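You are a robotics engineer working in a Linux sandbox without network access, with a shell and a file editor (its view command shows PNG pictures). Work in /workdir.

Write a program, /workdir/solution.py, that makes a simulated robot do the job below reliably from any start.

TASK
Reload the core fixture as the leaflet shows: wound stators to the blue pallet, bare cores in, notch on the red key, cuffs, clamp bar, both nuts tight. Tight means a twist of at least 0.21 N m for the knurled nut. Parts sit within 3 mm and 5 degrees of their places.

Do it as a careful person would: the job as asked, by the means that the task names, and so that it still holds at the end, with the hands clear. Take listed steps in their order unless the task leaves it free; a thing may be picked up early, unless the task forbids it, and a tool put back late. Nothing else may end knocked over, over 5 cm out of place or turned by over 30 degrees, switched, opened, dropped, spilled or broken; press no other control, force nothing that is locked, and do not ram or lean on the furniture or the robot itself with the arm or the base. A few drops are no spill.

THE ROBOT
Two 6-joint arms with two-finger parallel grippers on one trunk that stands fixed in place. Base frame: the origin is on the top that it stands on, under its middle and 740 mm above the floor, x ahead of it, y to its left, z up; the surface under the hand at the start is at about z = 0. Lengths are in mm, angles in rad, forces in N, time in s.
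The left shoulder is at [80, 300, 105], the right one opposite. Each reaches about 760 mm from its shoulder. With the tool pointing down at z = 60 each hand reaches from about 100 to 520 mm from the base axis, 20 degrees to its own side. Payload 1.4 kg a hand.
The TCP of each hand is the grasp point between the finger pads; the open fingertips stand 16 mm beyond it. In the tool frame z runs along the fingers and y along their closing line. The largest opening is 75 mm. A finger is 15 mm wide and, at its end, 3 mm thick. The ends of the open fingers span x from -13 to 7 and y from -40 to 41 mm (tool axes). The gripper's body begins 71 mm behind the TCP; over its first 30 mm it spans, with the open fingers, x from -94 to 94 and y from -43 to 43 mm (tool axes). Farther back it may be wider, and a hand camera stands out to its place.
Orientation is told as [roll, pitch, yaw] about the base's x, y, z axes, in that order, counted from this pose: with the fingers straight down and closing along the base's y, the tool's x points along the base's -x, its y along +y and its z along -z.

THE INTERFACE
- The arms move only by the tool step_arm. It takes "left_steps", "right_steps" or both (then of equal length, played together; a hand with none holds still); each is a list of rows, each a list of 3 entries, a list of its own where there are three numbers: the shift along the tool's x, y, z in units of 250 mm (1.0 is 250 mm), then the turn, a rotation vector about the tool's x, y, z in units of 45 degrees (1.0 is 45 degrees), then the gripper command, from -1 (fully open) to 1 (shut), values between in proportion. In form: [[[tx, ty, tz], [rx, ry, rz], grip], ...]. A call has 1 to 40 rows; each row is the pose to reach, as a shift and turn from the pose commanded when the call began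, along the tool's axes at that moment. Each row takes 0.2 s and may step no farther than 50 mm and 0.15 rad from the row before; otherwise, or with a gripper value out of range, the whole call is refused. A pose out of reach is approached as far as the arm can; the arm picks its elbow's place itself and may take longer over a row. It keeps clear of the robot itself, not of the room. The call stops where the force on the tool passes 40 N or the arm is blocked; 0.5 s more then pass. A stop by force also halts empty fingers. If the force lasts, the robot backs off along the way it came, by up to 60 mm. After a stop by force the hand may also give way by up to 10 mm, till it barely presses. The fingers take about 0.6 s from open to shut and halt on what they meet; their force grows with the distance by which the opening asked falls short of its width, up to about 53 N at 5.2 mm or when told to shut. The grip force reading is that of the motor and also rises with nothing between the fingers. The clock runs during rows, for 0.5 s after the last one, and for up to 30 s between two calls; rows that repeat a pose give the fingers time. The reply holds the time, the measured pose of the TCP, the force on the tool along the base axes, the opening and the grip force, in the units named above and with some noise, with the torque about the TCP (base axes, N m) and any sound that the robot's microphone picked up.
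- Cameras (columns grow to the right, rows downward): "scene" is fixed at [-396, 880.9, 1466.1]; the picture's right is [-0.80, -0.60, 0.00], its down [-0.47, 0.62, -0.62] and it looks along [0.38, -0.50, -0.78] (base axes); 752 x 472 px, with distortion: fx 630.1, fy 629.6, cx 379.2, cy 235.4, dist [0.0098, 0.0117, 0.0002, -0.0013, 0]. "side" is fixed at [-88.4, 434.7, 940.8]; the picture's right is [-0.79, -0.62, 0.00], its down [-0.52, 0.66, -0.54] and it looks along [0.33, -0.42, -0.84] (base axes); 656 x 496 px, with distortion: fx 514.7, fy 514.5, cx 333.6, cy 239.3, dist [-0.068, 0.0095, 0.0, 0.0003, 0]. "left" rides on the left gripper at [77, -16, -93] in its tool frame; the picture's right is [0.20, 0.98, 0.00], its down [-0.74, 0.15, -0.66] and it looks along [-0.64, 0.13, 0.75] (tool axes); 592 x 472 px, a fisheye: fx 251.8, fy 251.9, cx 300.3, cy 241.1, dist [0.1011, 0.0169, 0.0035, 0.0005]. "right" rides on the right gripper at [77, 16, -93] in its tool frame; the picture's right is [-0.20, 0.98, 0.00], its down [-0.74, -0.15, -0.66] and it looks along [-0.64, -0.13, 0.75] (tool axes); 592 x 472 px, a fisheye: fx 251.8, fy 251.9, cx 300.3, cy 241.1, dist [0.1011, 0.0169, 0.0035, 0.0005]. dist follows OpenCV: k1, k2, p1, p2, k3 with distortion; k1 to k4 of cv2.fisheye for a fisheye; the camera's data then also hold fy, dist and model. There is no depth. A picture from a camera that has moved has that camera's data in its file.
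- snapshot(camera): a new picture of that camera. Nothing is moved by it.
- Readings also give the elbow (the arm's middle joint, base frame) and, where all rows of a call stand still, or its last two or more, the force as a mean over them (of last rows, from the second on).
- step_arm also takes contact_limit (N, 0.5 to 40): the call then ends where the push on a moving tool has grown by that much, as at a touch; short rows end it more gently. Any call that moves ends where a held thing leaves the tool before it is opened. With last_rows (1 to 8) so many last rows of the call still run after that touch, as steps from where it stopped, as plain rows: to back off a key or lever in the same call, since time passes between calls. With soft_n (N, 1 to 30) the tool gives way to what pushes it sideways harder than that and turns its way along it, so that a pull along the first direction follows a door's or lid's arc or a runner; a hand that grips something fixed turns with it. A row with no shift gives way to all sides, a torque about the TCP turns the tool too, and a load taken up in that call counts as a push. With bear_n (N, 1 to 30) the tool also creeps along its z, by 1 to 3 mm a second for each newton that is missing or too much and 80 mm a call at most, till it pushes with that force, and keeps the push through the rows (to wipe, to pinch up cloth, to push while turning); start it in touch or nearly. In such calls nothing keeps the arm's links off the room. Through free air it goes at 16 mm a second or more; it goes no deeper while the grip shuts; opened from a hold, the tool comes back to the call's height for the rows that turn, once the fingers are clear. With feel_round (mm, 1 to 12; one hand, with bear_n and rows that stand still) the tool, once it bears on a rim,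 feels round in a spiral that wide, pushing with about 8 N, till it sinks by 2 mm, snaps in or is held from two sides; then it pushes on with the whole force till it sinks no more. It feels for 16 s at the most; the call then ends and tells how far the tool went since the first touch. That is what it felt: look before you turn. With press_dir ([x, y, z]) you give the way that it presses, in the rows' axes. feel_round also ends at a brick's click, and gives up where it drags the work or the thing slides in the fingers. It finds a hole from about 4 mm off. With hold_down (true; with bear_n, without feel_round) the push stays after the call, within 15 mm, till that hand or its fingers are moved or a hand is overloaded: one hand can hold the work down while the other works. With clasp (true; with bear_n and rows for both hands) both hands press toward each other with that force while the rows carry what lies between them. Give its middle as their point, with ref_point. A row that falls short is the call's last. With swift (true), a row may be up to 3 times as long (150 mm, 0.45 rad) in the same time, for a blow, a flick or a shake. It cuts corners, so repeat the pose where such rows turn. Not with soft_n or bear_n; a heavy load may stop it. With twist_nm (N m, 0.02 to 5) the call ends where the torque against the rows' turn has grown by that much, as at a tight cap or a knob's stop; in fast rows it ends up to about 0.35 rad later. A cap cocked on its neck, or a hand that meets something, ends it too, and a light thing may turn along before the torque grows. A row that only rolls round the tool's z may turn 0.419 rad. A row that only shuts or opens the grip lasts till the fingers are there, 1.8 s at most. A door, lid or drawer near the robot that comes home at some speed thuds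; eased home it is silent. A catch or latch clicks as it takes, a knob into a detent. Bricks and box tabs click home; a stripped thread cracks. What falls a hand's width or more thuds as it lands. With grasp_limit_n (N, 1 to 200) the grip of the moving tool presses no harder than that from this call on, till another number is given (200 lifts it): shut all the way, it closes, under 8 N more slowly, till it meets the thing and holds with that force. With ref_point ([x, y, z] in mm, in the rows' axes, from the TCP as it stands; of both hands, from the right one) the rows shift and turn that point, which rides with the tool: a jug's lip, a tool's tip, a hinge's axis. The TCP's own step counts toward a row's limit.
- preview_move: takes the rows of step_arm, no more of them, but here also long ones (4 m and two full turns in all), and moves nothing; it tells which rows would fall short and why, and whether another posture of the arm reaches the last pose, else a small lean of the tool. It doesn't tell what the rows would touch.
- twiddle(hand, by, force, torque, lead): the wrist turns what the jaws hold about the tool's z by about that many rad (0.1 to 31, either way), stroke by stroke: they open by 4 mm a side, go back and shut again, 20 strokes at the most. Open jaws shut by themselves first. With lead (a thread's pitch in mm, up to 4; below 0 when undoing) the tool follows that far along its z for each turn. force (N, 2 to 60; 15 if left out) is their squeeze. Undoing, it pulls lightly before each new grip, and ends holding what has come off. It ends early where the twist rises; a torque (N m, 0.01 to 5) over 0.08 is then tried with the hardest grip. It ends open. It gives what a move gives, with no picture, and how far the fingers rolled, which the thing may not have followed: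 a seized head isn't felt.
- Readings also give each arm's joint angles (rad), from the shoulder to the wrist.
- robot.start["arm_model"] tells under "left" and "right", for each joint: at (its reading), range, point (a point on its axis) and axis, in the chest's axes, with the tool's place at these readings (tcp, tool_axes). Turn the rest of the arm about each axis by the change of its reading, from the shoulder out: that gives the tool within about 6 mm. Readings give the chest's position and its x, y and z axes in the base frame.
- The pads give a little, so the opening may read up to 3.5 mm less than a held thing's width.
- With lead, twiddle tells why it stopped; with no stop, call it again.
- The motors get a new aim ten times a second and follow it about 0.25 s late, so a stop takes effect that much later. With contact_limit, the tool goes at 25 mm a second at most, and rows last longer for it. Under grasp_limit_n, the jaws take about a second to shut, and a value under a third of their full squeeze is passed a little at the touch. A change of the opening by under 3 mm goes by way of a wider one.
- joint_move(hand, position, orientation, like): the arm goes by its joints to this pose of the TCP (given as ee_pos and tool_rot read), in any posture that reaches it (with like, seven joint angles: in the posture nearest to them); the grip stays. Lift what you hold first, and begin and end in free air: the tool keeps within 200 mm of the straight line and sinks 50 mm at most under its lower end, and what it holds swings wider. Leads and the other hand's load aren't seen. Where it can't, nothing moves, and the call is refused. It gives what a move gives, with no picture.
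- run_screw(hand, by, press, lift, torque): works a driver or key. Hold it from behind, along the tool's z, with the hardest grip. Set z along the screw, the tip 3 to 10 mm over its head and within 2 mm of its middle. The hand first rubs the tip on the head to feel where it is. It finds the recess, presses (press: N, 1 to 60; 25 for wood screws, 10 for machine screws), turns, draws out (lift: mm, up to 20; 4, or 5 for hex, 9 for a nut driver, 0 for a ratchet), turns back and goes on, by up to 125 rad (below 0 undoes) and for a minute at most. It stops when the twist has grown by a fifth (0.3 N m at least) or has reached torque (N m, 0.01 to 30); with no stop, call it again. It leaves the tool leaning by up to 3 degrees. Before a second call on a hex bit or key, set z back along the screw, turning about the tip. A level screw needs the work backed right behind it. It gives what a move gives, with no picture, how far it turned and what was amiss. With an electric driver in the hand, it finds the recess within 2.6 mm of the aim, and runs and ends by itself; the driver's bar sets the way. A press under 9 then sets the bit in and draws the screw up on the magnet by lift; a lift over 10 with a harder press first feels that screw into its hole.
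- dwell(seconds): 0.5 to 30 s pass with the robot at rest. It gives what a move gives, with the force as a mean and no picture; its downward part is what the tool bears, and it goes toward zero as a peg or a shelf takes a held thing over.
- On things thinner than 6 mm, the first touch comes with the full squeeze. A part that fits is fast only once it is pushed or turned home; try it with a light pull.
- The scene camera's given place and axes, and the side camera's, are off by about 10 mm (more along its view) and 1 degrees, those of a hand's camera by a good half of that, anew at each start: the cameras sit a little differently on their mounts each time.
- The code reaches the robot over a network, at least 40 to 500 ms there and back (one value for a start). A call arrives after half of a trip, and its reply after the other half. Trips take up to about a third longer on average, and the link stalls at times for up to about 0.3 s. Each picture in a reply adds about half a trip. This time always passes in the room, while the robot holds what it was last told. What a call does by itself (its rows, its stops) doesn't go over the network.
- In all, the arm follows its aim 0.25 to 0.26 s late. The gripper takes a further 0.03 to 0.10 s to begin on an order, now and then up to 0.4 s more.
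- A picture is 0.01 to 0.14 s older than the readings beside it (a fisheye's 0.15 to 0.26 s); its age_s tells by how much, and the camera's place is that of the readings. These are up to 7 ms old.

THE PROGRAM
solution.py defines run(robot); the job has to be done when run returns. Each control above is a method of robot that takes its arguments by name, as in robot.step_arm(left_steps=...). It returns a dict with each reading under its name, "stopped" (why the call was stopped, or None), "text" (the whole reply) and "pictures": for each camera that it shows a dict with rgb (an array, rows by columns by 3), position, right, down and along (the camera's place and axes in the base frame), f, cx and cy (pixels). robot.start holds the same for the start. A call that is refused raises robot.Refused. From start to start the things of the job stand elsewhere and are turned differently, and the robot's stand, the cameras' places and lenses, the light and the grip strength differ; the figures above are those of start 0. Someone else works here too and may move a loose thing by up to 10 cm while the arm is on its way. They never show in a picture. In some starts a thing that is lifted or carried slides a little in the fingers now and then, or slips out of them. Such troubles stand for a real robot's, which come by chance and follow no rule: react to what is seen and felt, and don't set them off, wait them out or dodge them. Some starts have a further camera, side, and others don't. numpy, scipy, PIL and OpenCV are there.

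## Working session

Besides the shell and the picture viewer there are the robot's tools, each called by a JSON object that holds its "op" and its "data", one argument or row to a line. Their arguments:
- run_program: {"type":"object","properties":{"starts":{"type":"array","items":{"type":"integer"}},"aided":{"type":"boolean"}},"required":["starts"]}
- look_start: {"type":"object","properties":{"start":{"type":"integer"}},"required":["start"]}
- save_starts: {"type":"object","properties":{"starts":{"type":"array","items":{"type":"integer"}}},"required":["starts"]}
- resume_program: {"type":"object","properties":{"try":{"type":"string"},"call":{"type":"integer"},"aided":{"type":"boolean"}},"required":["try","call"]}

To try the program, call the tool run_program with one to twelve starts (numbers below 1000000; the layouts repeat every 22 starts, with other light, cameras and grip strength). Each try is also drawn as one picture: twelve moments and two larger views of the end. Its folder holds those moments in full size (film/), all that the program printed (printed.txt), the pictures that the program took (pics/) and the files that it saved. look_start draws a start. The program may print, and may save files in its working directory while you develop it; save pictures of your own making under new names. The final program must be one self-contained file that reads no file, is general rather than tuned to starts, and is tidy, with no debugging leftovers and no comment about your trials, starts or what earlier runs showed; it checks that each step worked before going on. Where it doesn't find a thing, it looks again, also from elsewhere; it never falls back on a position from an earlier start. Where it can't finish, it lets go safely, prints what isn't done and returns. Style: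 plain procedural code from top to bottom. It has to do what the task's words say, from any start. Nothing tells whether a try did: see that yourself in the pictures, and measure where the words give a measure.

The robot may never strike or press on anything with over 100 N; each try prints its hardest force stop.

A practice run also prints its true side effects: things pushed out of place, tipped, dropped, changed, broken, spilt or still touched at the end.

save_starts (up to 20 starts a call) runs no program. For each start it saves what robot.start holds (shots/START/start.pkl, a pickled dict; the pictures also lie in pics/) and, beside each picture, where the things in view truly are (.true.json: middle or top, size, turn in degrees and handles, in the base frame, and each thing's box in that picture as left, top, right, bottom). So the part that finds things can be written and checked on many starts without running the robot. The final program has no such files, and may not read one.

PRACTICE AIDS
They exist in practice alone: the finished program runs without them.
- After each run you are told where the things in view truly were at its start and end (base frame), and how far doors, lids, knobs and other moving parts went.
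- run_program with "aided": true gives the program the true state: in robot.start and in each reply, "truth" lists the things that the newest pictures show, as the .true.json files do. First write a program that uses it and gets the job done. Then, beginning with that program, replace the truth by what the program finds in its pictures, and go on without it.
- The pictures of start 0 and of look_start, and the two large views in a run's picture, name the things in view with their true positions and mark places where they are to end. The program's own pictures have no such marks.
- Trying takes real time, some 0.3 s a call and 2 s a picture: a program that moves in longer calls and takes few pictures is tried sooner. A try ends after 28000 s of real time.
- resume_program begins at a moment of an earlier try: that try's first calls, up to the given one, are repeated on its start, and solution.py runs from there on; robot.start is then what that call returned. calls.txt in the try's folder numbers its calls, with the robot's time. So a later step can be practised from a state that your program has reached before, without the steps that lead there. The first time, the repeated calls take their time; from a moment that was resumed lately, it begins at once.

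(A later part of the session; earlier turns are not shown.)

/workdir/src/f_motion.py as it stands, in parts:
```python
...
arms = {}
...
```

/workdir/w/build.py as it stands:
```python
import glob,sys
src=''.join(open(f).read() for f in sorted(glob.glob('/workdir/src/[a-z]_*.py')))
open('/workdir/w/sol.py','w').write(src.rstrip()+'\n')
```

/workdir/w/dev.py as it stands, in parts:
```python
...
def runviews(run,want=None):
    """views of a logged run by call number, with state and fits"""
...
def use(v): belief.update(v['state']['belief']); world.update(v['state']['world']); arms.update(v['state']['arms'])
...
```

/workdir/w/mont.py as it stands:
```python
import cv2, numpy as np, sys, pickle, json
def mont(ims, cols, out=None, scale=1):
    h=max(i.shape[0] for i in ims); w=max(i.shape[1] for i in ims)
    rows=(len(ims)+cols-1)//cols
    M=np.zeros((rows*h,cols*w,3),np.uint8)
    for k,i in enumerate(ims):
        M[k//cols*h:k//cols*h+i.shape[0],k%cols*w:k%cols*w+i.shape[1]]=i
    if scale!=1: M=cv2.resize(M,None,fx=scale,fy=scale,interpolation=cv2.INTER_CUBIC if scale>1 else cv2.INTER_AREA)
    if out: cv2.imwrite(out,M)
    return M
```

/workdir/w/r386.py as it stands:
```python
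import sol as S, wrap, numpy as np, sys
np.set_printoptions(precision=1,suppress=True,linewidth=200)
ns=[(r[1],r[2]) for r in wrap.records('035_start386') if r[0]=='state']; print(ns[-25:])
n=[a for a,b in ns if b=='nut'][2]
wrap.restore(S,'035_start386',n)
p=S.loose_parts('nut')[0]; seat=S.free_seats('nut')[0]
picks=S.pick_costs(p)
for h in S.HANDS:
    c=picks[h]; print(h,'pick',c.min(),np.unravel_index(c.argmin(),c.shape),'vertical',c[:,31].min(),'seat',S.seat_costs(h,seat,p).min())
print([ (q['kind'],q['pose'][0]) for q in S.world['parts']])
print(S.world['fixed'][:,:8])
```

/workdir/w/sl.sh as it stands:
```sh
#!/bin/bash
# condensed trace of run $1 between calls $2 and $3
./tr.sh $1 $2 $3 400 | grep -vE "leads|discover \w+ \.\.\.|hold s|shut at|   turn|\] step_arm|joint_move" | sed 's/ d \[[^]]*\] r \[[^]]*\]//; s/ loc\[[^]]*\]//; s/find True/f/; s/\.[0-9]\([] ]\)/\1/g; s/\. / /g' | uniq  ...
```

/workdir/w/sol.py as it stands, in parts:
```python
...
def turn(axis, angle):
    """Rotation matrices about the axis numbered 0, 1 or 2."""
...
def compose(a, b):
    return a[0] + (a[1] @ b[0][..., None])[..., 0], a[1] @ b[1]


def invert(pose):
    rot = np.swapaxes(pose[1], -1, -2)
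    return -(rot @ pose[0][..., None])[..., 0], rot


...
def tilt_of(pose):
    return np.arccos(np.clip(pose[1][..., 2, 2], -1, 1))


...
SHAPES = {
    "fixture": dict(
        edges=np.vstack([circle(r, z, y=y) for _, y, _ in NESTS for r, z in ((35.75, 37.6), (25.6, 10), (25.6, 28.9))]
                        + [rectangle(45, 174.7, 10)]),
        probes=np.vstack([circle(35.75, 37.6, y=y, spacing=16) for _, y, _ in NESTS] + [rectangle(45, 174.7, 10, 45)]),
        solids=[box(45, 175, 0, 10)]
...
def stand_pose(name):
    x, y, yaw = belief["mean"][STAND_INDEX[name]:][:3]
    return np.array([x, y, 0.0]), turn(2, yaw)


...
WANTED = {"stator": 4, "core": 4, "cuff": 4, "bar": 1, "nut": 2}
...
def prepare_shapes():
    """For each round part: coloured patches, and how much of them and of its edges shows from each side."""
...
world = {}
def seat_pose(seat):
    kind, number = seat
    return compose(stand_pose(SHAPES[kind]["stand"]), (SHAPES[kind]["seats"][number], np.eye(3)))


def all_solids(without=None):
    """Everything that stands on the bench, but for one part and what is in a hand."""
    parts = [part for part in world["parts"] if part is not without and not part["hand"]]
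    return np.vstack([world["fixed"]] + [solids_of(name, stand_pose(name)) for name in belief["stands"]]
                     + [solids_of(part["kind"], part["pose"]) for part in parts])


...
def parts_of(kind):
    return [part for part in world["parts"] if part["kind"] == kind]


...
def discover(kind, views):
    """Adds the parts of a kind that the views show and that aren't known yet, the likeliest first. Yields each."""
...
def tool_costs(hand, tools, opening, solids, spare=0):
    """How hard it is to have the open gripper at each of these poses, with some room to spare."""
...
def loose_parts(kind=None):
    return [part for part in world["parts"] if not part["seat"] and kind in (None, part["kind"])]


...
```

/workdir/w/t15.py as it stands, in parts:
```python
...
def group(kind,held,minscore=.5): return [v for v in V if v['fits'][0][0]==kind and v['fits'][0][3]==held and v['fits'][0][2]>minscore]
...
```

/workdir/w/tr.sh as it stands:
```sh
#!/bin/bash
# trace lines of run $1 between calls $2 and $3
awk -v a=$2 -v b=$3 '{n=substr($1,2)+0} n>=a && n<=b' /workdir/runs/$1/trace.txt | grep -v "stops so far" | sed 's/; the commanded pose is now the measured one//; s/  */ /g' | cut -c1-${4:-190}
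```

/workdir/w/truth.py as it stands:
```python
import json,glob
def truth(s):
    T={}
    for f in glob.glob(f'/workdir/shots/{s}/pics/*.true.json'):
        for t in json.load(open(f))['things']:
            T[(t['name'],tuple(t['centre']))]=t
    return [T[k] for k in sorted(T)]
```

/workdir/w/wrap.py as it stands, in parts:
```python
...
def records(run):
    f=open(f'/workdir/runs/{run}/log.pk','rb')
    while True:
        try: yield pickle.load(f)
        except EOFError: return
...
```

```bash
cd /workdir/w; cat >> r386.py <<'E'
print({h:len(S.arms[h]['blocked']) for h in S.HANDS})
hold=(S.SHAPES['nut']['grip']*S.UP+S.PAD,S.TOOL_DOWN)
for blocked in (1,0):
  if not blocked:
    for h in S.HANDS: S.arms[h]['blocked']=[]
  for h in S.HANDS:
    poses=np.tile(S.seat_pose(seat)[0],(36,1)),S.turn(2,S.YAWS)
    print(h,S.tool_costs(h,S.compose(poses,S.invert(hold)),S.SHAPES['nut']['opening'],S.all_solids()))
E
python r386.py | tail -9; cat ../src/f_motion.py
```

```text
 [ 200.5  192.2    7.     2.    87.5    7.     0.     0. ]
 [ 292.5  113.8    7.    87.5    2.     7.     0.     0. ]
 [ 370.9  205.8    7.     2.    87.5    7.     0.     0. ]
 [ 278.9  284.2    7.    87.5    2.     7.     0.     0. ]]
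{'right': 7, 'left': 1}
right [ 0.6  0.5  1.5  4.5 10.  16.4 20.1 20.2 17.9 14.2 11.2 11.4 13.3 12.1  7.1  2.7  inf  inf  inf  inf  inf  inf  inf  inf  inf  inf  inf  inf 14.  16.3 13.9 12.6 12.3  9.3  4.9  1.8]
left [inf inf inf inf inf inf inf inf inf inf inf inf inf inf inf inf inf inf inf inf inf inf inf inf inf inf inf inf inf inf inf inf inf inf inf inf]
right [0.2 0.2 0.2 0.2 0.2 0.2 0.2 0.2 0.2 0.2 0.2 0.2 0.2 0.2 0.2 0.4 inf inf inf inf inf inf inf inf inf inf inf inf 0.4 0.2 0.2 0.2 0.2 0.2 0.2 0.2]
left [inf inf inf inf inf inf inf inf inf inf inf inf inf inf inf inf inf inf inf inf inf inf inf inf inf inf inf inf inf inf inf inf inf inf inf inf]
# ---------------------------------------------------------------- moving the arms

FRICTION = np.array([0.004, 0.008, 0.014, 0.0105, 0.0095, 0.011])
FRICTION_BY_REACH = np.array([0, 2.8, 0, 6, 15, 0]) * 1e-5
STIFFNESS = np.array([80, 80, 80, 10, 10, 10]) * 1000.0
TUCKED = np.array([0.0, -0.1, 1.65, 1.3, np.pi / 2, 0.0])
PARKED = TUCKED - [0.8, 0, 0, 0, 0, 0]
arms = {}


def note_readings(reply):
    for hand in HANDS:
        rot = Rotation.from_euler("xyz", reply[hand + "_tool_rot"]).as_matrix() @ TOOL_DOWN
        arms[hand].update(joints=chain_angles(hand, (np.array(reply[hand + "_ee_pos"]), rot)),
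                          width=reply[hand + "_gripper_width"])


def reset_arms(robot):
    """An arm's aim is its commanded joint angles, its way how each joint moved last, from -1 to 1."""
    for hand in HANDS:
        arms[hand] = dict(way=np.zeros(6), opening=75, part=None, hold=None, adrift=True, blocked=[])
    note_readings(robot.start)
    for arm in arms.values():
        arm["aim"] = arm["joints"]


def load_of(hand):
    return SHAPES[arms[hand]["part"]["kind"]]["weight"] if arms[hand]["part"] else 0.0


def true_joints(hand):
    return corrected(hand, arms[hand]["joints"], arms[hand]["way"], load_of(hand))


def tool_pose(hand):
    return forward(hand, true_joints(hand))[0]


def sag(hand, q):
    """What the joints have to be told beyond their place to bear the held part."""
    return jacobian(hand, q, np.zeros(3))[2] * load_of(hand) / STIFFNESS


def friction(hand, q):
    """What the joints have to be told beyond their place to move at all."""
    return FRICTION + FRICTION_BY_REACH * abs(jacobian(hand, q, GRIPPER_MIDDLE)[2])


def joint_room(hand, q):
    """How far the joints are from their limits and the elbow from being straight."""
    q = q - arm_numbers(hand, OFFSET)
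    room = np.minimum(q - JOINT_LOW, JOINT_HIGH - q).min(-1)
    return np.nan_to_num(np.minimum(room, q[..., 2] - 0.45), nan=-1.0)


def body_room(hand, q):
    """How far the gripper is from where the robot stops it short of its own body."""
    mirror, (tool, points, axes) = np.array([1, -SIDE[hand], 1]), chain(hand, q - arm_numbers(hand, OFFSET))
    balls, shoulder, elbow = carry(tool, GUARD_BALLS[:, :3] * mirror), points[..., 1:2, :], points[..., 2:3, :]
    upper_arm = shoulder, elbow - 28 * cross(axes[..., 1:2, :], unit(elbow - shoulder)), 45
    gaps = []
    for start, end, radius in [(rod[:3] * mirror, rod[3:6] * mirror, rod[6]) for rod in GUARD_RODS] + [upper_arm]:
        share = np.clip(((balls - start) * (end - start)).sum(-1) / norm(end - start)**2, 0, 1)
        gaps.append(norm(balls - start - share[..., None] * (end - start)) - GUARD_BALLS[:, 3] - radius)
    return np.nan_to_num(np.min(gaps, (0, -1)), nan=-99)


def back_off(robot, hand):
    """Shifts a gripper that was stopped short of the robot's own body a little away from it."""
    arm, (position, rot) = arms[hand], tool_pose(hand)
    shifts = 15 * unit(np.mgrid[-1:2, -1:2, 0:2].reshape(3, -1).T + 0.1 * UP)
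    rooms = body_room(hand, inverse(hand, (position + shifts, np.tile(rot, (len(shifts), 1, 1)))))
    for shift in shifts[np.argsort(-rooms)[:10:2]]:
        row = [(shift @ rot / 250).tolist(), [0, 0, 0], 1 - arm["opening"] / 37.5]
        reply = robot.step_arm(**{hand + "_steps": [row]})
        note_readings(reply)
        if "out of reach" not in reply["text"]:
            break


def command(robot, hand, aims, pace=30):
    """Plays joint aims in rows no longer than the pace. Gives the reply, or None if the arm was stopped."""
    arm, rows = arms[hand], []
    for start, end in zip([arm["aim"]] + aims, aims):
        (places, rots), _, _ = chain(hand, np.linspace(start, end, 9))
        swing = norm(to_vector(rots[1:] @ np.swapaxes(rots[:-1], 1, 2))).max()
        stride = norm(np.diff(places, axis=0)).max()
        rows += list(np.linspace(start, end, 2 + int(8 * max(stride / pace, swing / 0.14)))[1:])
    rows.append(rows[-1])
    for chunk in np.array_split(rows, 1 + len(rows) // 40):
        shifts, rots = compose(invert(chain(hand, arm["aim"])[0]), chain(hand, chunk)[0])
        steps = [[shift.tolist(), spin.tolist(), float(1 - arm["opening"] / 37.5)]
                 for shift, spin in zip(shifts / 250, to_vector(rots) / (np.pi / 4))]
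        reply = robot.step_arm(**{hand + "_steps": steps})
        note_readings(reply)
        arm["aim"] = chunk[-1]
        if reply["stopped"] or "out of reach" in reply["text"]:
            if "would meet" in reply["text"]:
                back_off(robot, hand)
            arm["blocked"].append(aims[-1])
            for halted in arms.values() if reply["stopped"] else [arm]:
                halted.update(aim=halted["joints"], adrift=True)
            return None
    return reply


def aims_for(hand, route):
    """Joint aims that make up for the joints' errors, their friction and the load along a route."""
    arm, aims = arms[hand], []
    for start, end in zip([true_joints(hand)] + route, route):
        arm["way"] = np.clip(arm["way"] + (end - start) / 0.004, -1, 1)
        error = joint_error(hand, end, arm["way"], load_of(hand))
        aims.append(end - error + friction(hand, end) * arm["way"] + sag(hand, end))
    return aims


def follow(robot, hand, route, pace=30):
    return None if np.isnan(route).any() else command(robot, hand, aims_for(hand, route), pace)


def wrist_step(hand, hold, goal):
    """The turns of the shoulder and the wrist that bring a held thing to a goal's place and heading."""
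    now = compose(tool_pose(hand), hold)
    error = np.r_[goal[0] - now[0], 100 * to_vector(goal[1] @ now[1].T)[2]]
    gains = jacobian(hand, true_joints(hand), hold[0])[[0, 1, 2, 5]] * [0, 1, 0, 1, 1, 1] * [[1], [1], [1], [100]]
    return np.linalg.solve(gains.T @ gains + 100 * np.eye(6), gains.T @ error)


def steer(robot, hand, hold, goal, least):
    """Corrects what is left after a move. The light joints do it, each if it is off by more than its least."""
    arm, push = arms[hand], np.full(6, 0.85)
    for _ in range(5):
        step, before = wrist_step(hand, hold, goal), arm["joints"]
        step[abs(step) < least] = 0
        if not step.any():
            return True
        arm["way"] = np.clip(arm["way"] + step / 0.004, -1, 1)
        beyond = np.sign(step) * push * friction(hand, before) + sag(hand, before)
        if not command(robot, hand, [before + step + beyond]):
            return False
        push = np.where(abs(arm["joints"] - before) < 0.3 * abs(step), push + 0.2, 0.85)
    return True


def set_opening(robot, hand, opening):
    arms[hand]["opening"] = opening
    command(robot, hand, [arms[hand]["aim"]] * 3)
    return arms[hand]["width"]


def regain_aim(robot, hand):
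    """After a stop the commanded pose is known only roughly. This sets it anew, in free air."""
    arm = arms[hand]
    position, rot = chain(hand, arm["aim"])[0]
    try:
        note_readings(robot.joint_move(hand=hand, position=position.tolist(),
                                       orientation=Rotation.from_matrix(rot @ TOOL_DOWN).as_euler("xyz").tolist()))
        arm["adrift"] = False
    except robot.Refused:
        pass


def lifted(hand, q, height):
    """Joint angles with the tool higher, and leaning outward as far as the arm needs for that."""
    (position, rot), _, axes = forward(hand, q)
    leans, upward = np.arange(0, 0.9, 0.02)[:, None], unit(UP - rot[2, 1] * rot[:, 1])
    options = np.vstack([inverse(hand, (position + height * upward, from_vector(-leans * axes[1]) @ rot)), q])
    return options[np.argmax(np.minimum(joint_room(hand, options), min(0.06, joint_room(hand, q))))]


def gripper_points(hand, width):
    """Points on the fingers, on the way of their tips as they shut, on the gripper's body, the camera and the wrist."""
    finger = []
    for z in (16, 9, 0, -13, -26, -39, -52):
        back = z - 19
        finger += [(x, np.interp(z, (-52, -13, 16), (24, 7, 2)), z) for x in np.linspace(back, 8, 2 - back // 14)]
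        finger.append((back, 0, z))
    body = [(x, y, z) for x, z in ((-94, -58), (-62, -58), (-26, -66), (8, -66), (-94, -101)) for y in (-43, 0, 43)]
    camera = [(x, y - 16 * SIDE[hand], z) for x, z in ((40, -95), (65, -82), (88, -82), (108, -100), (108, -125))
              for y in (-20, 0, 20)]
    wrist = [circle(42, z, WRIST[0], spacing=99)[::2, :3] for z in (-130, -180, -240)]
    finger += [(x, y, 16) for x in (-3, 8) for y in (-3, -6)]
    return np.vstack([finger_points(np.array(finger), sign, width) for sign in (1, -1)] + [body, camera] + wrist)


def crowding(hand, route, points, solids):
    """A cost for the length of a route and for how near the points on the tool come to things."""
    steps = np.vstack([np.linspace(a, b, 2 + int(abs(b - a) @ [12, 12, 10, 7, 5, 4]))[1:]
                       for a, b in zip(route, route[1:])])
    places = carry(forward(hand, steps)[0], points)
    gaps = np.minimum(nearest(places, solids, 30), places[..., 2] - 25 * (room_at(places) < 15)).min(1)
    return (np.maximum(24 - np.minimum(gaps, body_room(hand, steps) + 8), 0)**2).sum() / 20 + len(steps) / 5


def travel(robot, hand, goal, opening=None):
    """Takes the arm to these joint angles over whatever is in between."""
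    arm = arms[hand]
    if arm["adrift"]:
        regain_aim(robot, hand)
    start, arm["opening"] = true_joints(hand), arm["opening"] if opening is None else opening
    points, solids = gripper_points(hand, max(arm["width"], arm["opening"])), all_solids()
    if arm["part"]:
        points = np.vstack([points, carry(arm["hold"], hull_points(arm["part"]["kind"]))])
    routes = [[start, goal]]
    for height, tuck in ((30, 0), (60, 0), (95, 0), (40, 0.35), (80, 0.35), (40, 0.7), (80, 0.7), (60, 1)):
        first, last = lifted(hand, start, height), lifted(hand, goal, height)
        inner = [q + tuck * (TUCKED - q) * [0, 1, 1, 1, 1, 0] for q in (first, last)]
        routes.append([start, first, *inner[:2 * bool(tuck)], last, goal])
    return follow(robot, hand, min(routes, key=lambda route: crowding(hand, route, points, solids))[1:])


def park(robot, hand):
    if abs(true_joints(hand)[:4] - PARKED[:4]).max() > 0.15:
        travel(robot, hand, PARKED)


def take_turn(robot, hand, goal, opening):
    """Has the other arm make way, then takes this one to the joint angles."""
    park(robot, HANDS[1 - HANDS.index(hand)])
    return travel(robot, hand, goal, opening)


def rise(robot, hand, height):
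    q = true_joints(hand)
    return follow(robot, hand, [lifted(hand, q, share * height) for share in (0.3, 0.6, 1)], 12)


def take_view(robot, hand):
    arm = arms[hand]
    view = make_view(robot.snapshot(camera=hand)["pictures"][hand])
    view.update(hand=hand, joints=arm["joints"], way=arm["way"], load=load_of(hand), width=arm["width"])
    return view


def look(robot, hand):
    """A new view from a hand's camera, which also keeps the arm's calibration true."""
    arm, view = arms[hand], take_view(robot, hand)
    mask_gripper(view, mount_pose(hand))
    add_colours(view, world[hand])
    held = solids_of(arm["part"]["kind"], compose(tool_pose(hand), arm["hold"])) if arm["part"] else NO_SOLIDS
    lying = [solids_of(part["kind"], part["pose"]) for part in world["parts"] if not part["hand"]]
    localise(view, np.vstack([held] + lying))
    for part in world["parts"]:
        if part["seat"]:
            part["pose"] = seat_pose(part["seat"])
    return view


# The survey's tool poses for the right arm: bearing and distance from its foot, height, roll, sideways lean.
SURVEY = [(-0.5, 270, 200, -1.9, 0.4), (0.0, 350, 230, -1.9, 0.4), (0.55, 300, 210, -1.9, 0.4),
          (1.0, 270, 200, -1.9, 0.4), (1.1, 250, 200, 1.9, -0.4), (0.5, 330, 230, 1.9, -0.4),
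          (-0.15, 370, 230, 1.9, -0.4), (-0.7, 330, 230, 1.9, -0.4)]


def survey(robot, shift):
    """Views of the whole bench from high up, by one arm after the other. All bearings are shifted by an angle."""
    views = []
    reset_belief()
    for hand in HANDS:
        arms[hand]["opening"] = 75
        follow(robot, hand, [lifted(hand, true_joints(hand), 70)])
        regain_aim(robot, hand)
        follow(robot, hand, [PARKED])
    for hand in HANDS:
        mirror = -SIDE[hand]
        for bearing, distance, height, roll, lean in SURVEY:
            swing = turn(2, mirror * (bearing + shift))
            pose = (swing @ [distance, 0, height] + [60, -300 * mirror, 0],
                    swing @ turn(1, -0.3) @ turn(0, mirror * lean) @ turn(2, mirror * roll) @ TOOL_DOWN)
            follow(robot, hand, [inverse(hand, pose)], 40)
            views.append(take_view(robot, hand))
        follow(robot, hand, [PARKED], 40)
    return views
```

```bash
cd /workdir/w; ./sl.sh 035_start389 196 520 120 | grep -v "examine [12]" | head -110
```

```text
[233] plan stator [122 486 28] t90 y132 left c10 seat ('stator', 3) th0 
[239] examine 3 [120 485 26] t90 y-94 s0.62 T[117 486 28] y1 t90
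[239] INSPECTED stator True
[239] plan stator [120 485 26] t90 y-94 left c13 seat ('stator', 3) th0 
[241] f s0.35 t90 T[117 486 28] y1 t90
[241] plan stator [121 488 28] t90 y165 left c9 seat ('stator', 3) th0 
[244] width 55.8
[251] wobble True [-0 -1 0] r[-1 0 0] F [-1 3 -1] w55.8
[254] SEATED stator s0.46 [-0 -0 -0] [-0 0 -0 ] T[ 241 -166 35] y-60 t180
[259] LEADS_UP False
[259] SEARCH_BENCH
[312] plan stator [ 232 -167 34] t0 y-31 right c1 seat ('stator', 3) th0 
[321] examine 3 [ 232 -167 35] t178 y-31 s0.57 T[ 241 -166 35] y-60 t180
[321] INSPECTED stator True
[321] plan stator [ 232 -167 35] t178 y-31 right c46 seat None th2 [ 210 -370 28] t86 y8
[323] f s0.69 t177 T[ 241 -166 35] y-60 t180
[323] plan stator [ 232 -167 34] t177 y-31 right c41 seat None th2 [ 210 -370 28] t86 y8
[329] width 55.3
[330] SET_DOWN
[336] f s0.50 t90 T[ 222 -369 28] y34 t90
[336] SEARCH_BENCH
[349] discover stator [261 602 30] t71 y-79 s0.40 T[ 319 -166 35] y-86 t0
[353] INSPECTED stator False
[369] discover stator [ 204 -461 29] t16 y-156 s0.36 T[ 222 -517 28] y-116 t90
[374] INSPECTED stator False
[395] plan stator [ 208 -368 27] t90 y34 right c11 seat ('stator', 2) th0 
[402] examine 3 [ 209 -370 27] t91 y36 s0.62 T[ 222 -369 28] y34 t90
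[402] INSPECTED stator True
[402] plan stator [ 209 -370 27] t91 y36 right c11 seat ('stator', 2) th0 
[404] f s0.38 t89 T[ 222 -369 28] y34 t90
[404] plan stator [ 210 -370 26] t89 y25 right c6 seat ('stator', 2) th0 
[407] PICK FAILED
[407] MAKE_ROOM
[407] SEARCH_BENCH
[460] plan stator [ 210 -370 26] t89 y25 right c19 seat ('stator', 2) th0 
[467] examine 3 [ 209 -370 27 ] t89 y28 s0.64 T[ 222 -369 28] y34 t90
[467] INSPECTED stator True
[467] plan stator [ 209 -370 27 ] t89 y28 right c20 seat ('stator', 2) th0 
[469] f s0.37 t90 T[ 222 -369 28] y34 t90
[469] plan stator [ 209 -369 28] t90 y33 right c16 seat ('stator', 2) th0 
[474] width 55.2
[478] f s0.43 t89 T[ 228 -371 28] y34 t90
[478] PICK FAILED
[478] SEARCH_BENCH
```

```bash
cd /workdir/w; ./sl.sh 035_start390 170 460 120 | grep -v "examine [12]" | tail -75
```

```text
[244] plan core [281 438 11] t0 y-63 left c11 seat ('core', 3) th0 
[246] f s0.54 t0 T[291 430 13] y-155 t0
[246] plan core [282 438 12 ] t0 y-64 left c6 seat ('core', 3) th0 
[249] width 55.4
[251] =====SLIP core row 11
[252] STOPPED step_arm dev slip
[252] BRING FAILED
[254] SEARCH_NEAR
[257] discover core [315 256 13 ] t0 y-24 s0.66 T[317 246 17] y-117 t0
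[263] examine 3 [314 255 15] t2 y-25 s0.69 T[317 246 17] y-117 t0
[263] INSPECTED core True
[263] plan core [314 255 15] t2 y-25 left c5 seat ('core', 3) th0 
[265] f s0.46 t0 T[317 246 17] y-117 t0
[265] plan core [314 253 14] t0 y-26 left c-0 seat ('core', 3) th0 
[271] width 55.4
[277] wobble True [ 1 -1 -0] r[ 0 -1 -1] F [-3 2 -2 ] w55.4
[280] SEATED core s0.55 [ 0 -0 -0] [-0 0 -0] T[245 146 43] y-89 t0
[280] plan core [ 309 -136 19] t17 y70 right c16 seat ('core', 0) th0 
[284] f s0.59 t18 T[ 299 -147 19] y-24 t16
[284] plan core [ 307 -136 18] t18 y70 right c21 seat ('core', 0) th0 
[286] f s0.63 t16 T[ 299 -147 19] y-24 t16
[286] plan core [ 308 -136 18] t16 y69 right c20 seat ('core', 0) th0 
[292] width 55.6
[294] =====SLIP core row 10
[295] STOPPED step_arm dev slip
[295] BRING FAILED
[297] SEARCH_NEAR
[302] discover core [ 251 -100 29] t59 y-97 s0.33 T[ 245 -106 47] y-54 t113
[310] examine 3 [254 -97 47] t67 y-97 s0.59 T[ 245 -106 47] y-54 t113
[310] INSPECTED core True
[310] plan core [254 -97 47] t67 y-97 right c33 seat None th1 [ 400 -500 17] t11 y150
[313] f s0.40 t67 T[ 245 -106 47] y-54 t113
[313] plan core [254 -97 47 ] t67 y-98 right c26 seat None th1 [ 400 -500 17] t11 y150
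[321] width 68.2
[324] f s0.40 t70 T[ 245 -106 47] y-58 t104
[324] PICK FAILED
[324] plan core [257 -96 47] t70 y-99 right c38 seat None th1 [ 460 -470 20] t17 y159
[335] examine 3 [254 -97 46] t75 y-87 s0.63 T[ 245 -106 47] y-58 t104
[335] INSPECTED core True
[335] plan core [254 -97 46] t75 y-87 right c45 seat None th1 [ 400 -500 22] t23 y171
[338] f s0.41 t76 T[ 245 -106 47] y-58 t104
[338] plan core [254 -97 46] t76 y-86 right c44 seat None th1 [ 400 -500 22] t23 y171
[346] width 67.0
[349] f s0.37 t75 T[ 245 -106 47] y-58 t105
[349] PICK FAILED
[349] MAKE_ROOM
[349] plan core [254 -96 46] t75 y-88 right c49 seat None th1 [ 460 -470 20] t17 y169
[349] MAKE_ROOM
[360] examine 3 [254 -97 46] t75 y-87 s0.63 T[ 245 -106 47] y-58 t105
[360] INSPECTED core True
[360] plan core [254 -97 46] t75 y-87 right c47 seat None th1 [ 400 -500 17] t11 y150
[363] f s0.37 t68 T[ 245 -106 47] y-58 t105
[363] plan core [258 -98 47 ] t68 y-98 right c36 seat None th1 [ 460 -470 17] t11 y170
[365] f s0.35 t68 T[ 245 -106 47] y-58 t105
[365] plan core [ 260 -101 44] t68 y-100 left c30 seat None th0 [100 490 12] t0 y-100
[368] f s0.36 t71 T[ 245 -106 47] y-58 t105
[368] plan core [255 -96 46 ] t71 y-89 right c44 seat None th0 [ 400 -500 15] t6 y160
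[371] f s0.38 t70 T[ 245 -106 47] y-58 t105
[371] plan core [257 -96 47] t70 y-93 right c35 seat None th1 [ 460 -470 20] t17 y169
[373] f s0.35 t70 T[ 245 -106 47] y-58 t105
[373] plan core [ 260 -100 45] t70 y-97 left c30 seat None th0 [100 490 15] t6 y-90
[376] f s0.44 t74 T[ 245 -106 47] y-58 t105
[376] plan core [254 -98 45] t74 y-87 right c49 seat None th1 [ 460 -470 20] t17 y169
[376] MAKE_ROOM
[386] examine 3 [254 -97 46] t75 y-87 s0.63 T[ 245 -106 47] y-58 t105
[386] INSPECTED core True
[386] plan core [254 -97 46] t75 y-87 right c47 seat None th1 [ 400 -500 17] t11 y150
[389] f s0.39 t70 T[ 245 -106 47] y-58 t105
[389] plan core [257 -96 47] t70 y-98 right c37 seat None th1 [ 460 -470 20] t17 y159
[391] f s0.31 t72 T[ 245 -106 47] y-58 t105
[391] plan core [259 -95 48] t72 y-102 right c36 seat None th1 [ 460 -470 17] t11 y159
[394] PICK FAILED
[394] SEARCH_NEAR
[401] SEARCH_BENCH
[454] end 1384s real 235s cpu
```

```bash
cd /workdir/w; ./tr.sh 035_start390 310 349 170 | grep -E "shut at|width|plan"; ./tr.sh 035_start389 400 480 170 | grep -E "shut at|width|STOP|step_arm"|cut -c1-200; cat ../src/b_models.py | sed -n 1,119p
```

```text
[310] plan core [254.2 -97.8 47.1] t67 y-97 right c33 seat None th1.0 [ 400. -500. 17.7] t11 y150
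[310] plan core [254.2 -97.8 47.1] t67 y-97 right c33 seat None th1.0 [ 400. -500. 17.7] t11 y150
[313] plan core [254. -97.4 47. ] t67 y-98 right c26 seat None th1.0 [ 400. -500. 17.7] t11 y150
[320] shut at [1.3 5.8 8.2]
[321] width 68.2
[324] plan core [257.7 -96. 47.6] t70 y-99 right c38 seat None th1.1 [ 460. -470. 20.2] t17 y159
[335] plan core [254.6 -97.2 46.6] t75 y-87 right c45 seat None th1.2 [ 400. -500. 22.3] t23 y171
[338] plan core [254.3 -97.1 46.3] t76 y-86 right c44 seat None th1.2 [ 400. -500. 22.3] t23 y171
[345] shut at [-1.8 3.9 0.5]
[346] width 67.0
[349] plan core [254.2 -96.9 46.5] t75 y-88 right c49 seat None th1.1 [ 460. -470. 20.1] t17 y169
[473] shut at [-0.9 -0.2 0.1]
[474] width 55.2
# ---------------------------------------------------------------- shapes

def circle(radius, z, x=0.0, y=0.0, spacing=3.5):
    """Points on a level circle, each with its tangent."""
    angle = np.linspace(0, 2 * np.pi, max(12, 2 * int(np.pi * radius / spacing)), endpoint=False)
    cos, sin, zero = np.cos(angle), np.sin(angle), 0 * angle
    return np.stack([x + radius * cos, y + radius * sin, z + zero, -sin, cos, zero], 1)


def path(corners, spacing=6.0):
    """Points along a chain of straight lines, each with its tangent."""
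    rows = []
    for a, b in zip(np.array(corners[:-1], float), np.array(corners[1:], float)):
        count = max(2, int(norm(b - a) / spacing))
        rows += [[*(a + (b - a) * (k + 0.5) / count), *unit(b - a)] for k in range(count)]
    return np.array(rows)


def rectangle(half_x, half_y, z, spacing=6.0):
    return path([(half_x * i, half_y * j, z) for i, j in ((1, 1), (-1, 1), (-1, -1), (1, -1), (1, 1))], spacing)


def tube(outer, low, high, inner=0.0, x=0.0, y=0.0):
    """A solid as its middle, its half sizes and its outer and inner radius."""
    return [x, y, (low + high) / 2, 0, 0, (high - low) / 2, outer, inner]


def box(half_x, half_y, low, high, x=0.0, y=0.0):
    return [x, y, (low + high) / 2, half_x, half_y, (high - low) / 2, 0, 0]


NO_SOLIDS = np.zeros((0, 17))
NESTS = np.array([[0.0, y, 0.0] for y in (-126, -42, 42, 126)])
STUDS = np.array([[0.0, y, 0.0] for y in (-84, 84)])
POCKETS = np.array([[x, y, 0.0] for x in (39, -39) for y in (-39, 39)])

SHAPES = {
    "fixture": dict(
        edges=np.vstack([circle(r, z, y=y) for _, y, _ in NESTS for r, z in ((35.75, 37.6), (25.6, 10), (25.6, 28.9))]
                        + [rectangle(45, 174.7, 10)]),
        probes=np.vstack([circle(35.75, 37.6, y=y, spacing=16) for _, y, _ in NESTS] + [rectangle(45, 174.7, 10, 45)]),
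        solids=[box(45, 175, 0, 10)]
        + [tube(*size, y=y) for _, y, _ in NESTS for size in ((32, 10, 30, 25.6), (35.75, 30, 38, 28.5))]
        + [tube(*size, y=y) for _, y, _ in STUDS for size in ((6, 10, 60), (4, 60, 82))]),
    "pallet": dict(
        edges=np.vstack([circle(r, z, x, y, 5) for x, y, _ in POCKETS
                         for r, z in ((31.85, 27.4), (26.3, 19.6), (25.8, 7.7))] + [rectangle(80.1, 80.1, 5.8)]),
        probes=np.vstack([circle(31.85, 27.4, x, y, 16) for x, y, _ in POCKETS] + [rectangle(80.1, 80.1, 5.8, 16)]),
        solids=[box(80, 80, 0, 8)]
        + [tube(*size, x, y) for x, y, _ in POCKETS for size in ((32, 8, 20, 26), (32, 20, 28, 29))]),
    "leaflet": dict(
        probes=path([(0, 210, 200), (0, 210, 0), (0, -210, 0), (0, -210, 200)], 14),
        solids=[box(65, 212, 0, 300, x=63)]),
    "tray": dict(
        probes=rectangle(84, 84, 7, 12),
        solids=[box(87.5, 87.5, 0, 4.5)] + [solid for side in (-85.5, 85.5)
                                            for solid in (box(2, 87.5, 0, 14, x=side), box(87.5, 2, 0, 14, y=side))]),
    "bar": dict(
        edges=np.vstack([circle(11.5, 8, y=y) for _, y, _ in NESTS] + [circle(4.5, 8, y=y) for _, y, _ in STUDS]
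                        + [rectangle(22, 160, 8, 4), circle(9.5, 32)]),
        probes=np.vstack([circle(11.5, 8, y=y, spacing=9) for _, y, _ in NESTS] + [rectangle(22, 160, 8, 20)]),
        solids=[box(22, 160, 0, 8), tube(9.5, 8, 32)], colour="brass", level=8, rest=0),
    "stator": dict(
        rings=[(28, 12.5), (28, -12.5), (14.2, -12.5)], walls=[(28, -12.5, 12.5)],
        solids=[tube(28, -12.5, 12.5, 14.2), tube(24.5, 12.5, 23.5, 15.5), tube(24.5, -24, -12.5, 15.5)],
        painted=slice(1, 3), colour="copper", level=38, rest=24, tilts=(0, np.pi / 2)),
    "core": dict(
        rings=[(28, 12.5), (24, 12.5), (14.2, 12.5), (28, -12.5)], walls=[(28, -12.5, 12.5)],
        solids=[tube(28, -12.5, 12.5, 14.2)],
        painted=slice(0), colour=None, level=26, rest=12.5, tilts=(0, np.pi / 2)),
    "cuff": dict(
        rings=[(25.8, 8), (11.5, 7.5), (26, -1.5), (11.5, -8.5), (13.8, -8.5)], walls=[(26, -1.5, 8)],
        solids=[tube(26, -1.5, 8.5, 11.5), tube(13.8, -8.5, -1.5, 11.5)],
        painted=slice(1), colour="cream", level=16, rest=8.5, tilts=(0, np.pi / 2, np.pi)),
    "nut": dict(
        rings=[(13.1, 9), (4.1, 9), (13.6, -1.7), (8, -9), (4.1, -9)], walls=[(13.8, -1.7, 8.5)],
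        solids=[tube(13.8, -1.7, 9, 4), tube(8, -9, -1.7, 4)],
        painted=slice(2), colour="brass", level=16, rest=9, tilts=(0, 0.86, np.pi / 2, np.pi)),
}

# For each kind of part: the height of the grip on it, its width there, the fingers' opening for it,
# its weight, in how many of 36 turns it looks alike, how deep it enters its seat, and its seats.
for name, row in {"stator": (5, 56, 70, 2.5, 36, 9, "pallet", POCKETS + 34.2 * UP),
                  "core": (5, 56, 70, 2.5, 1, 7, "fixture", NESTS + 42.3 * UP),
                  "cuff": (6.5, 52, 66, 0.2, 36, 6, "fixture", NESTS + 56.8 * UP),
                  "bar": (20, 22, 42, 2.0, 2, 16, "fixture", np.array([66 * UP])),
                  "nut": (6, 28, 44, 0.4, 36, 8, "fixture", STUDS + 83 * UP)}.items():
    SHAPES[name].update(zip(("grip", "width", "opening", "weight", "alike", "entry", "stand", "seats"), row))

# How each kind is worked into its seat: the radius of the circles, the lean, the swing about the vertical,
# the height over its seat that it is told to reach, and the height under which it counts as in.
for name, row in {"stator": (7, 0.08, 0, -3, 4), "core": (7, 0.08, 0.06, -3, 3), "cuff": (7, 0.1, 0, -3, 4.3),
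                  "bar": (6, 0, 0.025, -3, 5), "nut": (4, 0, 0, 3, 12)}.items():
    SHAPES[name].update(zip(("circle", "lean", "swing", "depth", "home"), row))

# The camera pole between the arms, and each arm's foot with its plate.
ROBOT_SOLIDS = [tube(58, 0, 75), tube(36, 75, 130), tube(22, 130, 900)] + [
    solid for y in (-300, 300) for solid in (tube(42, 0, 150, x=60, y=y), box(37, 101, 0, 6, 60, y))]

# The robot keeps these balls on the right gripper (middle, radius) clear of these rods (ends, radius).
GUARD_BALLS = np.array([(x, sign * y, z, r) for sign in (1, -1) for x, y, z, r in
                        ((-1, 38, 3, 14), (-33, 41, -30, 17), (-6, 46, -57, 24), (-75, 46, -64, 23))]
                       + [(85, 19, -112, 18), (-50, 0, -135, 50), (-60, 0, -225, 45)], float)
GUARD_RODS = np.array([(0, 0, 0, -40, 0, 600, 18), (5, 0, 30, -8, 0, 65, 45)]
                      + [rod for y in (-300, 300)
                         for rod in ((55, y, 36, 60, y, 90, 58), (60, y - 72, 36, 60, y + 72, 36, 41))], float)

# A finger as (x, distance out from its pad, z) in the tool frame: its tip part, then its root part.
FINGER_PARTS = (np.array([(9.6, 0, 14.5), (9.6, 2, 14.5), (-1.4, 0, 14.5), (-1.4, 2, 14.5),
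                          (9.6, 0, -14.5), (9.6, 7, -14.5), (-29.4, 0, -14.5), (-29.4, 4, -14.5)]),
                np.array([(9.6, 0, -14.5), (9.6, 7, -14.5), (-29.4, 0, -14.5), (-29.4, 4, -14.5), (9.6, 0, -63.5),
                          (9.6, 24, -53.5), (9.6, 24, -63.5), (-68.4, 0, -53.5), (-68.4, 20, -57.5)]))
# The edges by which the camera's place on the gripper is found, for the finger on its side and the other.
BOTH_EDGES = [[(8.6, 0.3, 14.2), (8.6, 2, 14.2)], [(-16.4, 0, -0.6), (-35.3, 1.3, -21.6), (-54.3, 2.8, -41.3)]]
FINGER_EDGES = (BOTH_EDGES + [[(9.2, 2.1, 13.4), (9.5, 6.9, -14.7), (9.6, 22.9, -53.9)]],
                BOTH_EDGES + [[(9.9, 1, 13.2), (10, 5.8, -14.5), (10, 19.4, -47.6)],
                              [(9, 21.8, -49.6), (8.5, 22.5, -63.6)]])
```

View /workdir/runs/035_start389/film.png

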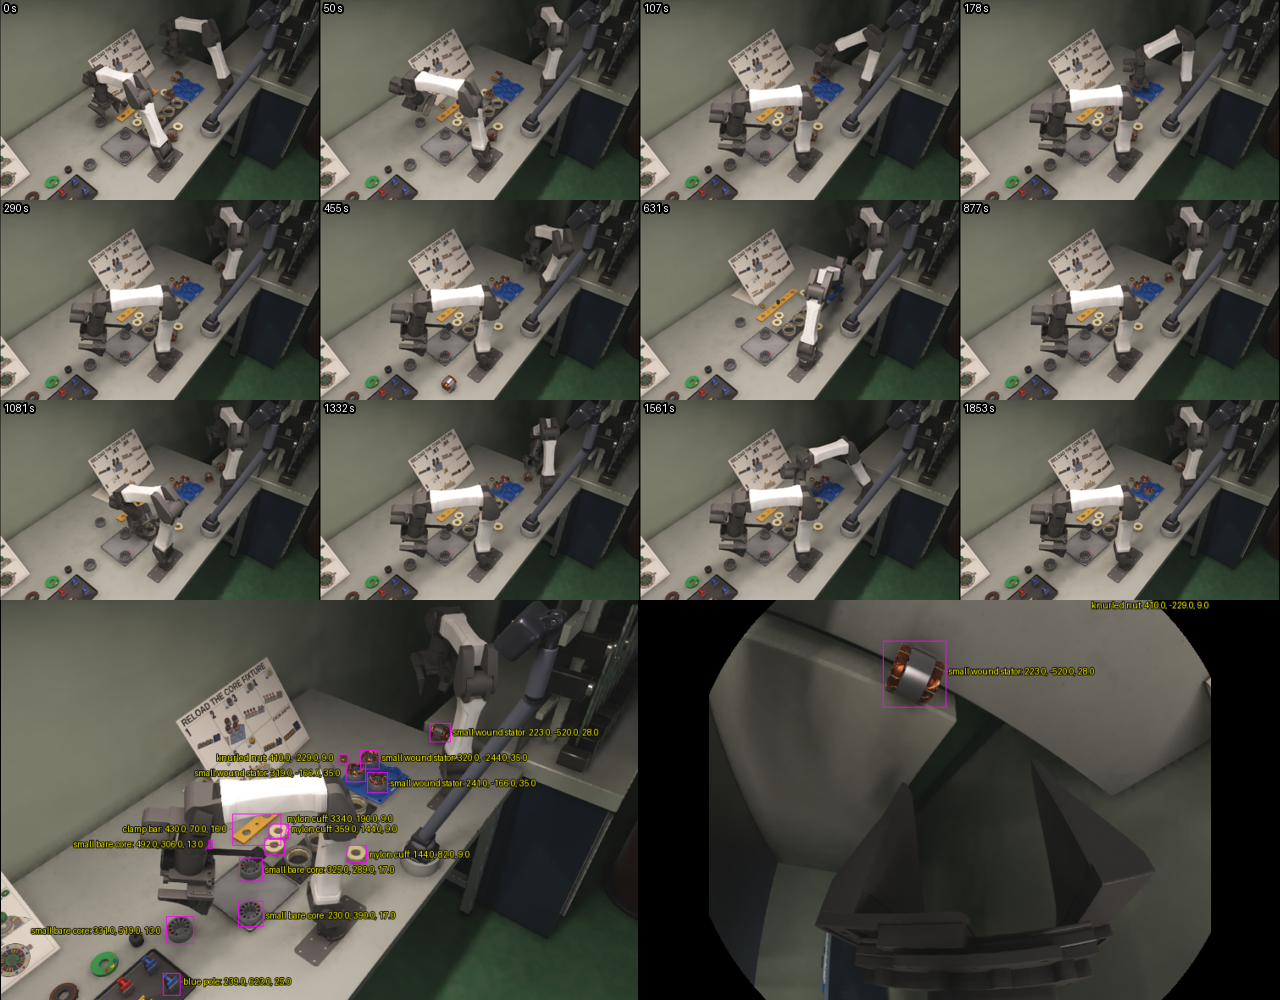

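```bash
cd /workdir/w; wc -l rim.py; cat rim.py | head -40
```

```text
20 rim.py
import os, sys, shutil
os.environ['OPENBLAS_NUM_THREADS']='1'
sys.path.insert(0,'/workdir/w')
import sol as S, wrap, numpy as np, inspect as I
from sol import *
def work(L):
    S.prepare_shapes(); S.reset_arms(L); assert S.map_bench(S.survey(L,0))
    rng=np.random.default_rng(int(abs(S.stand_pose('fixture')[0][1])*1000))
    keep=S.indirect_plan,S.free_spots,S.spot_costs,S.check_on,S.COST_LIMIT
    src=I.getsource(S.indirect_plan).replace('(0, 1, -1) if tilt_of(part["pose"]) > 1 else (0,)','(1, -1)'); exec(src,S.__dict__)
    S.COST_LIMIT=110
    for part in S.parts_of('core'):
        mid=S.stand_pose('fixture')[0]+[0,rng.uniform(-330,330),0]
        spots=keep[1](dict(part,pose=(mid,part['pose'][1])),mid)[:3]; S.free_spots=lambda *a:spots
        noise=rng.uniform(0,25,(36,1)); S.spot_costs=lambda *a:(keep[2](*a)[0],noise)
        S.move_part(L,part,None)
    S.indirect_plan,S.free_spots,S.spot_costs,S.check_on,S.COST_LIMIT=keep
    L.say('=====LAID'); S.discover=lambda *a:[]
    S.search_bench(L,'core')
def run(robot): wrap.guarded(robot,S,work)
```

```bash
cd /workdir/w; grep -l "make_view" *.py | head; sed -n 1,25p rrim.py; grep -n "def look_views\|def looks\|def rebuild\|^def " dev.py | head -30
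```

```text
dev.py
final_024.py
rp.py
sol.py
import os, sys, shutil
os.environ['OPENBLAS_NUM_THREADS']='1'
sys.path.insert(0,'/workdir/w')
import sol, wrap
def run(robot):
    for name,N in (('032_start377',97),('032_start381',94)):
        for r in wrap.records(name):
            if r[0]=='call' and r[1]==N-1: clock=r[4]['clock']; break
        if abs(clock-robot.start['clock'])<1.5: break
    wrap.restore(sol,name,N)
    sol.world['parts']=[p for p in sol.world['parts'] if p['kind']!='core']
    def work(L): print(name,sol.fill_seats(L,'core'),sol.free_seats('core')); sol.recheck(L); print(sol.free_seats('core'))
    wrap.guarded(robot,sol,work,N)
9:def oldviews(run):
16:def canvas(v,s=2,mask=False):
20:def dots(im,uv,s=2,col=(0,255,0),r=14):
24:def drawstands(v,s=2,mask=False):
29:def rzmap(V,poses,r0,r1,z0,z1,st=0.25,n=24,dmax=260,S=14,free=False):
46:def fitxy(V,edges,c,yaw=0,free=(0,1),sched=(6,5,4,3,2,1.5,1,1),dmax=330):
55:def cal005(run):
63:def bundle(sets,model,g0,sched=(3,3,2,2,1.5,1.5,1,1,1),vs=(1.5,0.005),anchor=True,dmax=330):
95:def circ(r,z,x=0,y=0,n=48):
97:def seg(a,b,n):
99:def rect(a,b,z,n=24,m=24): return np.vstack([seg([a,b,z],[-a,b,z],n),seg([-a,b,z],[-a,-b,z],m),seg([-a,-b,z],[a,-b,z],n),seg([a,-b,z],[a,b,z],m)])
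100:def survey_views(run):
108:def align(A,B):
115:def drawpart(im,v,kind,pose,s=2,col=(0,255,0)):
121:def compare(s,verbose=True):
131:def plan_picture(scale=1):
136:def runviews(run,want=None):
146:def use(v): belief.update(v['state']['belief']); world.update(v['state']['world']); arms.update(v['state']['arms'])
147:def shot(v,s=3,half=100,over=True,stands=True,at=None,gain=1):
157:def surveyviews(run):
163:def caseview(c):
165:def lookview(c):
167:def crop(v,at,half=60,s=3,text='',gain=1.3):
170:def clean_world(c,v,target=None):
178:def empty_looks(C): return [c for c in C if not any(a['part'] for a in c['state']['arms'].values())]
```

```bash
cd /workdir/w; sed -n 136,146p dev.py; cat > t90.py <<'E'
import os; os.environ['OPENBLAS_NUM_THREADS']='1'
import sys,re,copy
from dev import *
import sol as S, wrap
np.set_printoptions(precision=0,suppress=True)
S.prepare_shapes()
run=sys.argv[1]
want={}
for l in open('/workdir/runs/%s/trace.txt'%run):
    m=re.match(r'\[(\d+)\]\s+discover (\w+) \.\.\.',l)
    if m: want[int(m.group(1))]=m.group(2)
lo,hi=int(sys.argv[2]),int(sys.argv[3]); want={n:k for n,k in want.items() if lo<=n<=hi}
for r in wrap.records(run):
    if r[0]=='map': S.world['room']=r[3]['world']['room']; break
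S.doubt=lambda *a:0
for v in runviews(run,set(want)):
    use(v); kind=want[v['n']]; S.world['parts']=list(S.world['parts'])
    if len(S.parts_of(kind))>=S.WANTED[kind]: S.world['parts'].remove(S.loose_parts(kind)[-1])
    fy=S.stand_pose('fixture')[0][1]
    out=[(p['pose'][0]-[0,fy,0],round(p['score'],2),int(np.degrees(S.tilt_of(p['pose'])))) for p in S.discover(kind,[v])]
    print(v['n'],kind,'eye',v['pose'][0]-[0,fy,0],out)
E
python t90.py 035_start389 255 460 2>&1 | tail -50
```

```text
def runviews(run,want=None):
    """views of a logged run by call number, with state and fits"""
    pics={}; V={}
    for r in records(run):
        if r[0]=='call' and r[2]=='snapshot' and (want is None or r[1] in want): pics[r[1]]=list(r[4]['pictures'].values())[0]
        if r[0]=='map': room=r[3]['world'].get('room')
        if r[0]=='look' and r[1] in pics:
            v=make_view(pics.pop(r[1])); v.update(r[3],state=r[4],fits=[],n=r[1]); belief.update(r[4]['belief']); aim_view(v); v['mount']=mount_pose(v['hand']); mask_gripper(v,v['mount']); add_colours(v,r[4]['world'][v['hand']]); V[r[1]]=v
        if r[0]=='fit' and r[1] in V: V[r[1]]['fits'].append(r[2:])
    return V
def use(v): belief.update(v['state']['belief']); world.update(v['state']['world']); arms.update(v['state']['arms'])
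Traceback (most recent call last):
  File "/workdir/w/t90.py", line 17, in <module>
    use(v); kind=want[v['n']]; S.world['parts']=list(S.world['parts'])
    ~~~^^^
  File "/workdir/w/dev.py", line 146, in use
    def use(v): belief.update(v['state']['belief']); world.update(v['state']['world']); arms.update(v['state']['arms'])
                              ~^^^^^^^^^
TypeError: 'int' object is not subscriptable
```

```bash
cd /workdir/w; sed -i 's/for v in runviews(run,set(want)):/for v in runviews(run,set(want)).values():/' t90.py; (python t90.py 035_start389 255 460 > o1.txt 2>&1 &) ; python t90.py 035_start393 100 300 > o2.txt 2>&1; sleep 20; cut -c1-150 o1.txt; echo; grep -v '\[\]$' o2.txt | cut -c1-170
```

```text
262 stator eye [ 153. -344.  220.] []
264 stator eye [ 432. -357.  242.] []
266 stator eye [ 190. -150.  292.] []
268 stator eye [ 417. -145.  258.] [(array([ 207., -585.,   29.]), np.float64(0.35), 90)]
270 stator eye [173. 110. 281.] []
274 stator eye [414. 123. 214.] [(array([267., 533.,  29.]), np.float64(0.35), 89)]
276 stator eye [213. 372. 229.] []
278 stator eye [450. 365. 229.] []
280 stator eye [418. 464. 205.] []
282 stator eye [117. 458. 201.] []
284 stator eye [388. 253. 278.] []
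286 stator eye [142. 254. 184.] []
288 stator eye [358.   7. 225.] []
290 stator eye [174.   5. 220.] [(array([ 206., -589.,   28.]), np.float64(0.49), 89)]
293 stator eye [ 393. -273.  201.] []
295 stator eye [ 193. -303.  203.] []
297 stator eye [ 148. -450.  202.] []
299 stator eye [ 345. -471.  185.] []
301 stator eye [ 169. -212.  200.] []
303 stator eye [ 353. -257.  235.] []
305 stator eye [164.  29. 221.] []
307 stator eye [412.  22. 220.] []
310 stator eye [128. 294. 204.] []
312 stator eye [381. 286. 198.] []
338 stator eye [ 153. -345.  218.] []
340 stator eye [ 429. -359.  244.] []
342 stator eye [ 192. -148.  290.] []
344 stator eye [ 417. -148.  262.] [(array([ 208., -586.,   29.]), np.float64(0.36), 90)]
346 stator eye [174. 109. 285.] []
349 stator eye [412. 119. 214.] [(array([262., 534.,  30.]), np.float64(0.48), 71)]
355 stator eye [211. 371. 231.] []
357 stator eye [452. 368. 227.] []
359 stator eye [418. 465. 204.] []
361 stator eye [117. 457. 202.] []
363 stator eye [387. 254. 276.] []
365 stator eye [144. 255. 184.] []
367 stator eye [358.   9. 227.] []
369 stator eye [172.   4. 224.] [(array([ 205., -588.,   28.]), np.float64(0.54), 89)]
376 stator eye [ 393. -274.  200.] []
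378 stator eye [ 191. -302.  205.] []
380 stator eye [ 148. -451.  203.] []
382 stator eye [ 346. -470.  188.] []
384 stator eye [ 171. -207.  201.] []
386 stator eye [ 356. -258.  235.] []
388 stator eye [166.  28. 221.] []
390 stator eye [409.  24. 218.] []
393 stator eye [127. 295. 200.] []
395 stator eye [384. 287. 200.] []
410 stator eye [ 153. -344.  220.] []
412 stator eye [ 433. -359.  244.] []
414 stator eye [ 189. -148.  290.] []
416 stator eye [ 417. -147.  260.] [(array([ 200., -589.,   28.]), np.float64(0.33), 89)]
418 stator eye [172. 107. 290.] []
422 stator eye [415. 121. 212.] [(array([262., 532.,  32.]), np.float64(0.34), 56)]
424 stator eye [212. 371. 227.] []
426 stator eye [455. 369. 226.] []
428 stator eye [419. 465. 206.] []
430 stator eye [115. 458. 202.] []
432 stator eye [388. 253. 276.] []
434 stator eye [145. 255. 184.] []
436 stator eye [359.   9. 227.] []
438 stator eye [171.   2. 222.] [(array([ 199., -588.,   29.]), np.float64(0.52), 85)]
441 stator eye [ 394. -272.  197.] []
443 stator eye [ 193. -303.  206.] []
445 stator eye [ 149. -450.  202.] []
447 stator eye [ 346. -472.  186.] []
449 stator eye [ 169. -212.  199.] []
451 stator eye [ 354. -261.  233.] []
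453 stator eye [166.  29. 222.] []
455 stator eye [410.  22. 220.] []
458 stator eye [129. 295. 202.] []
460 stator eye [388. 286. 199.] []

206 stator eye [156.  67. 305.] [(array([213., 541.,  29.]), np.float64(0.42), 89)]
270 stator eye [ 290. -320.  227.] [(array([ 427., -270.,   24.]), np.float64(0.63), 0)]
289 stator eye [154.  67. 305.] [(array([213., 541.,  29.]), np.float64(0.39), 89)]
```

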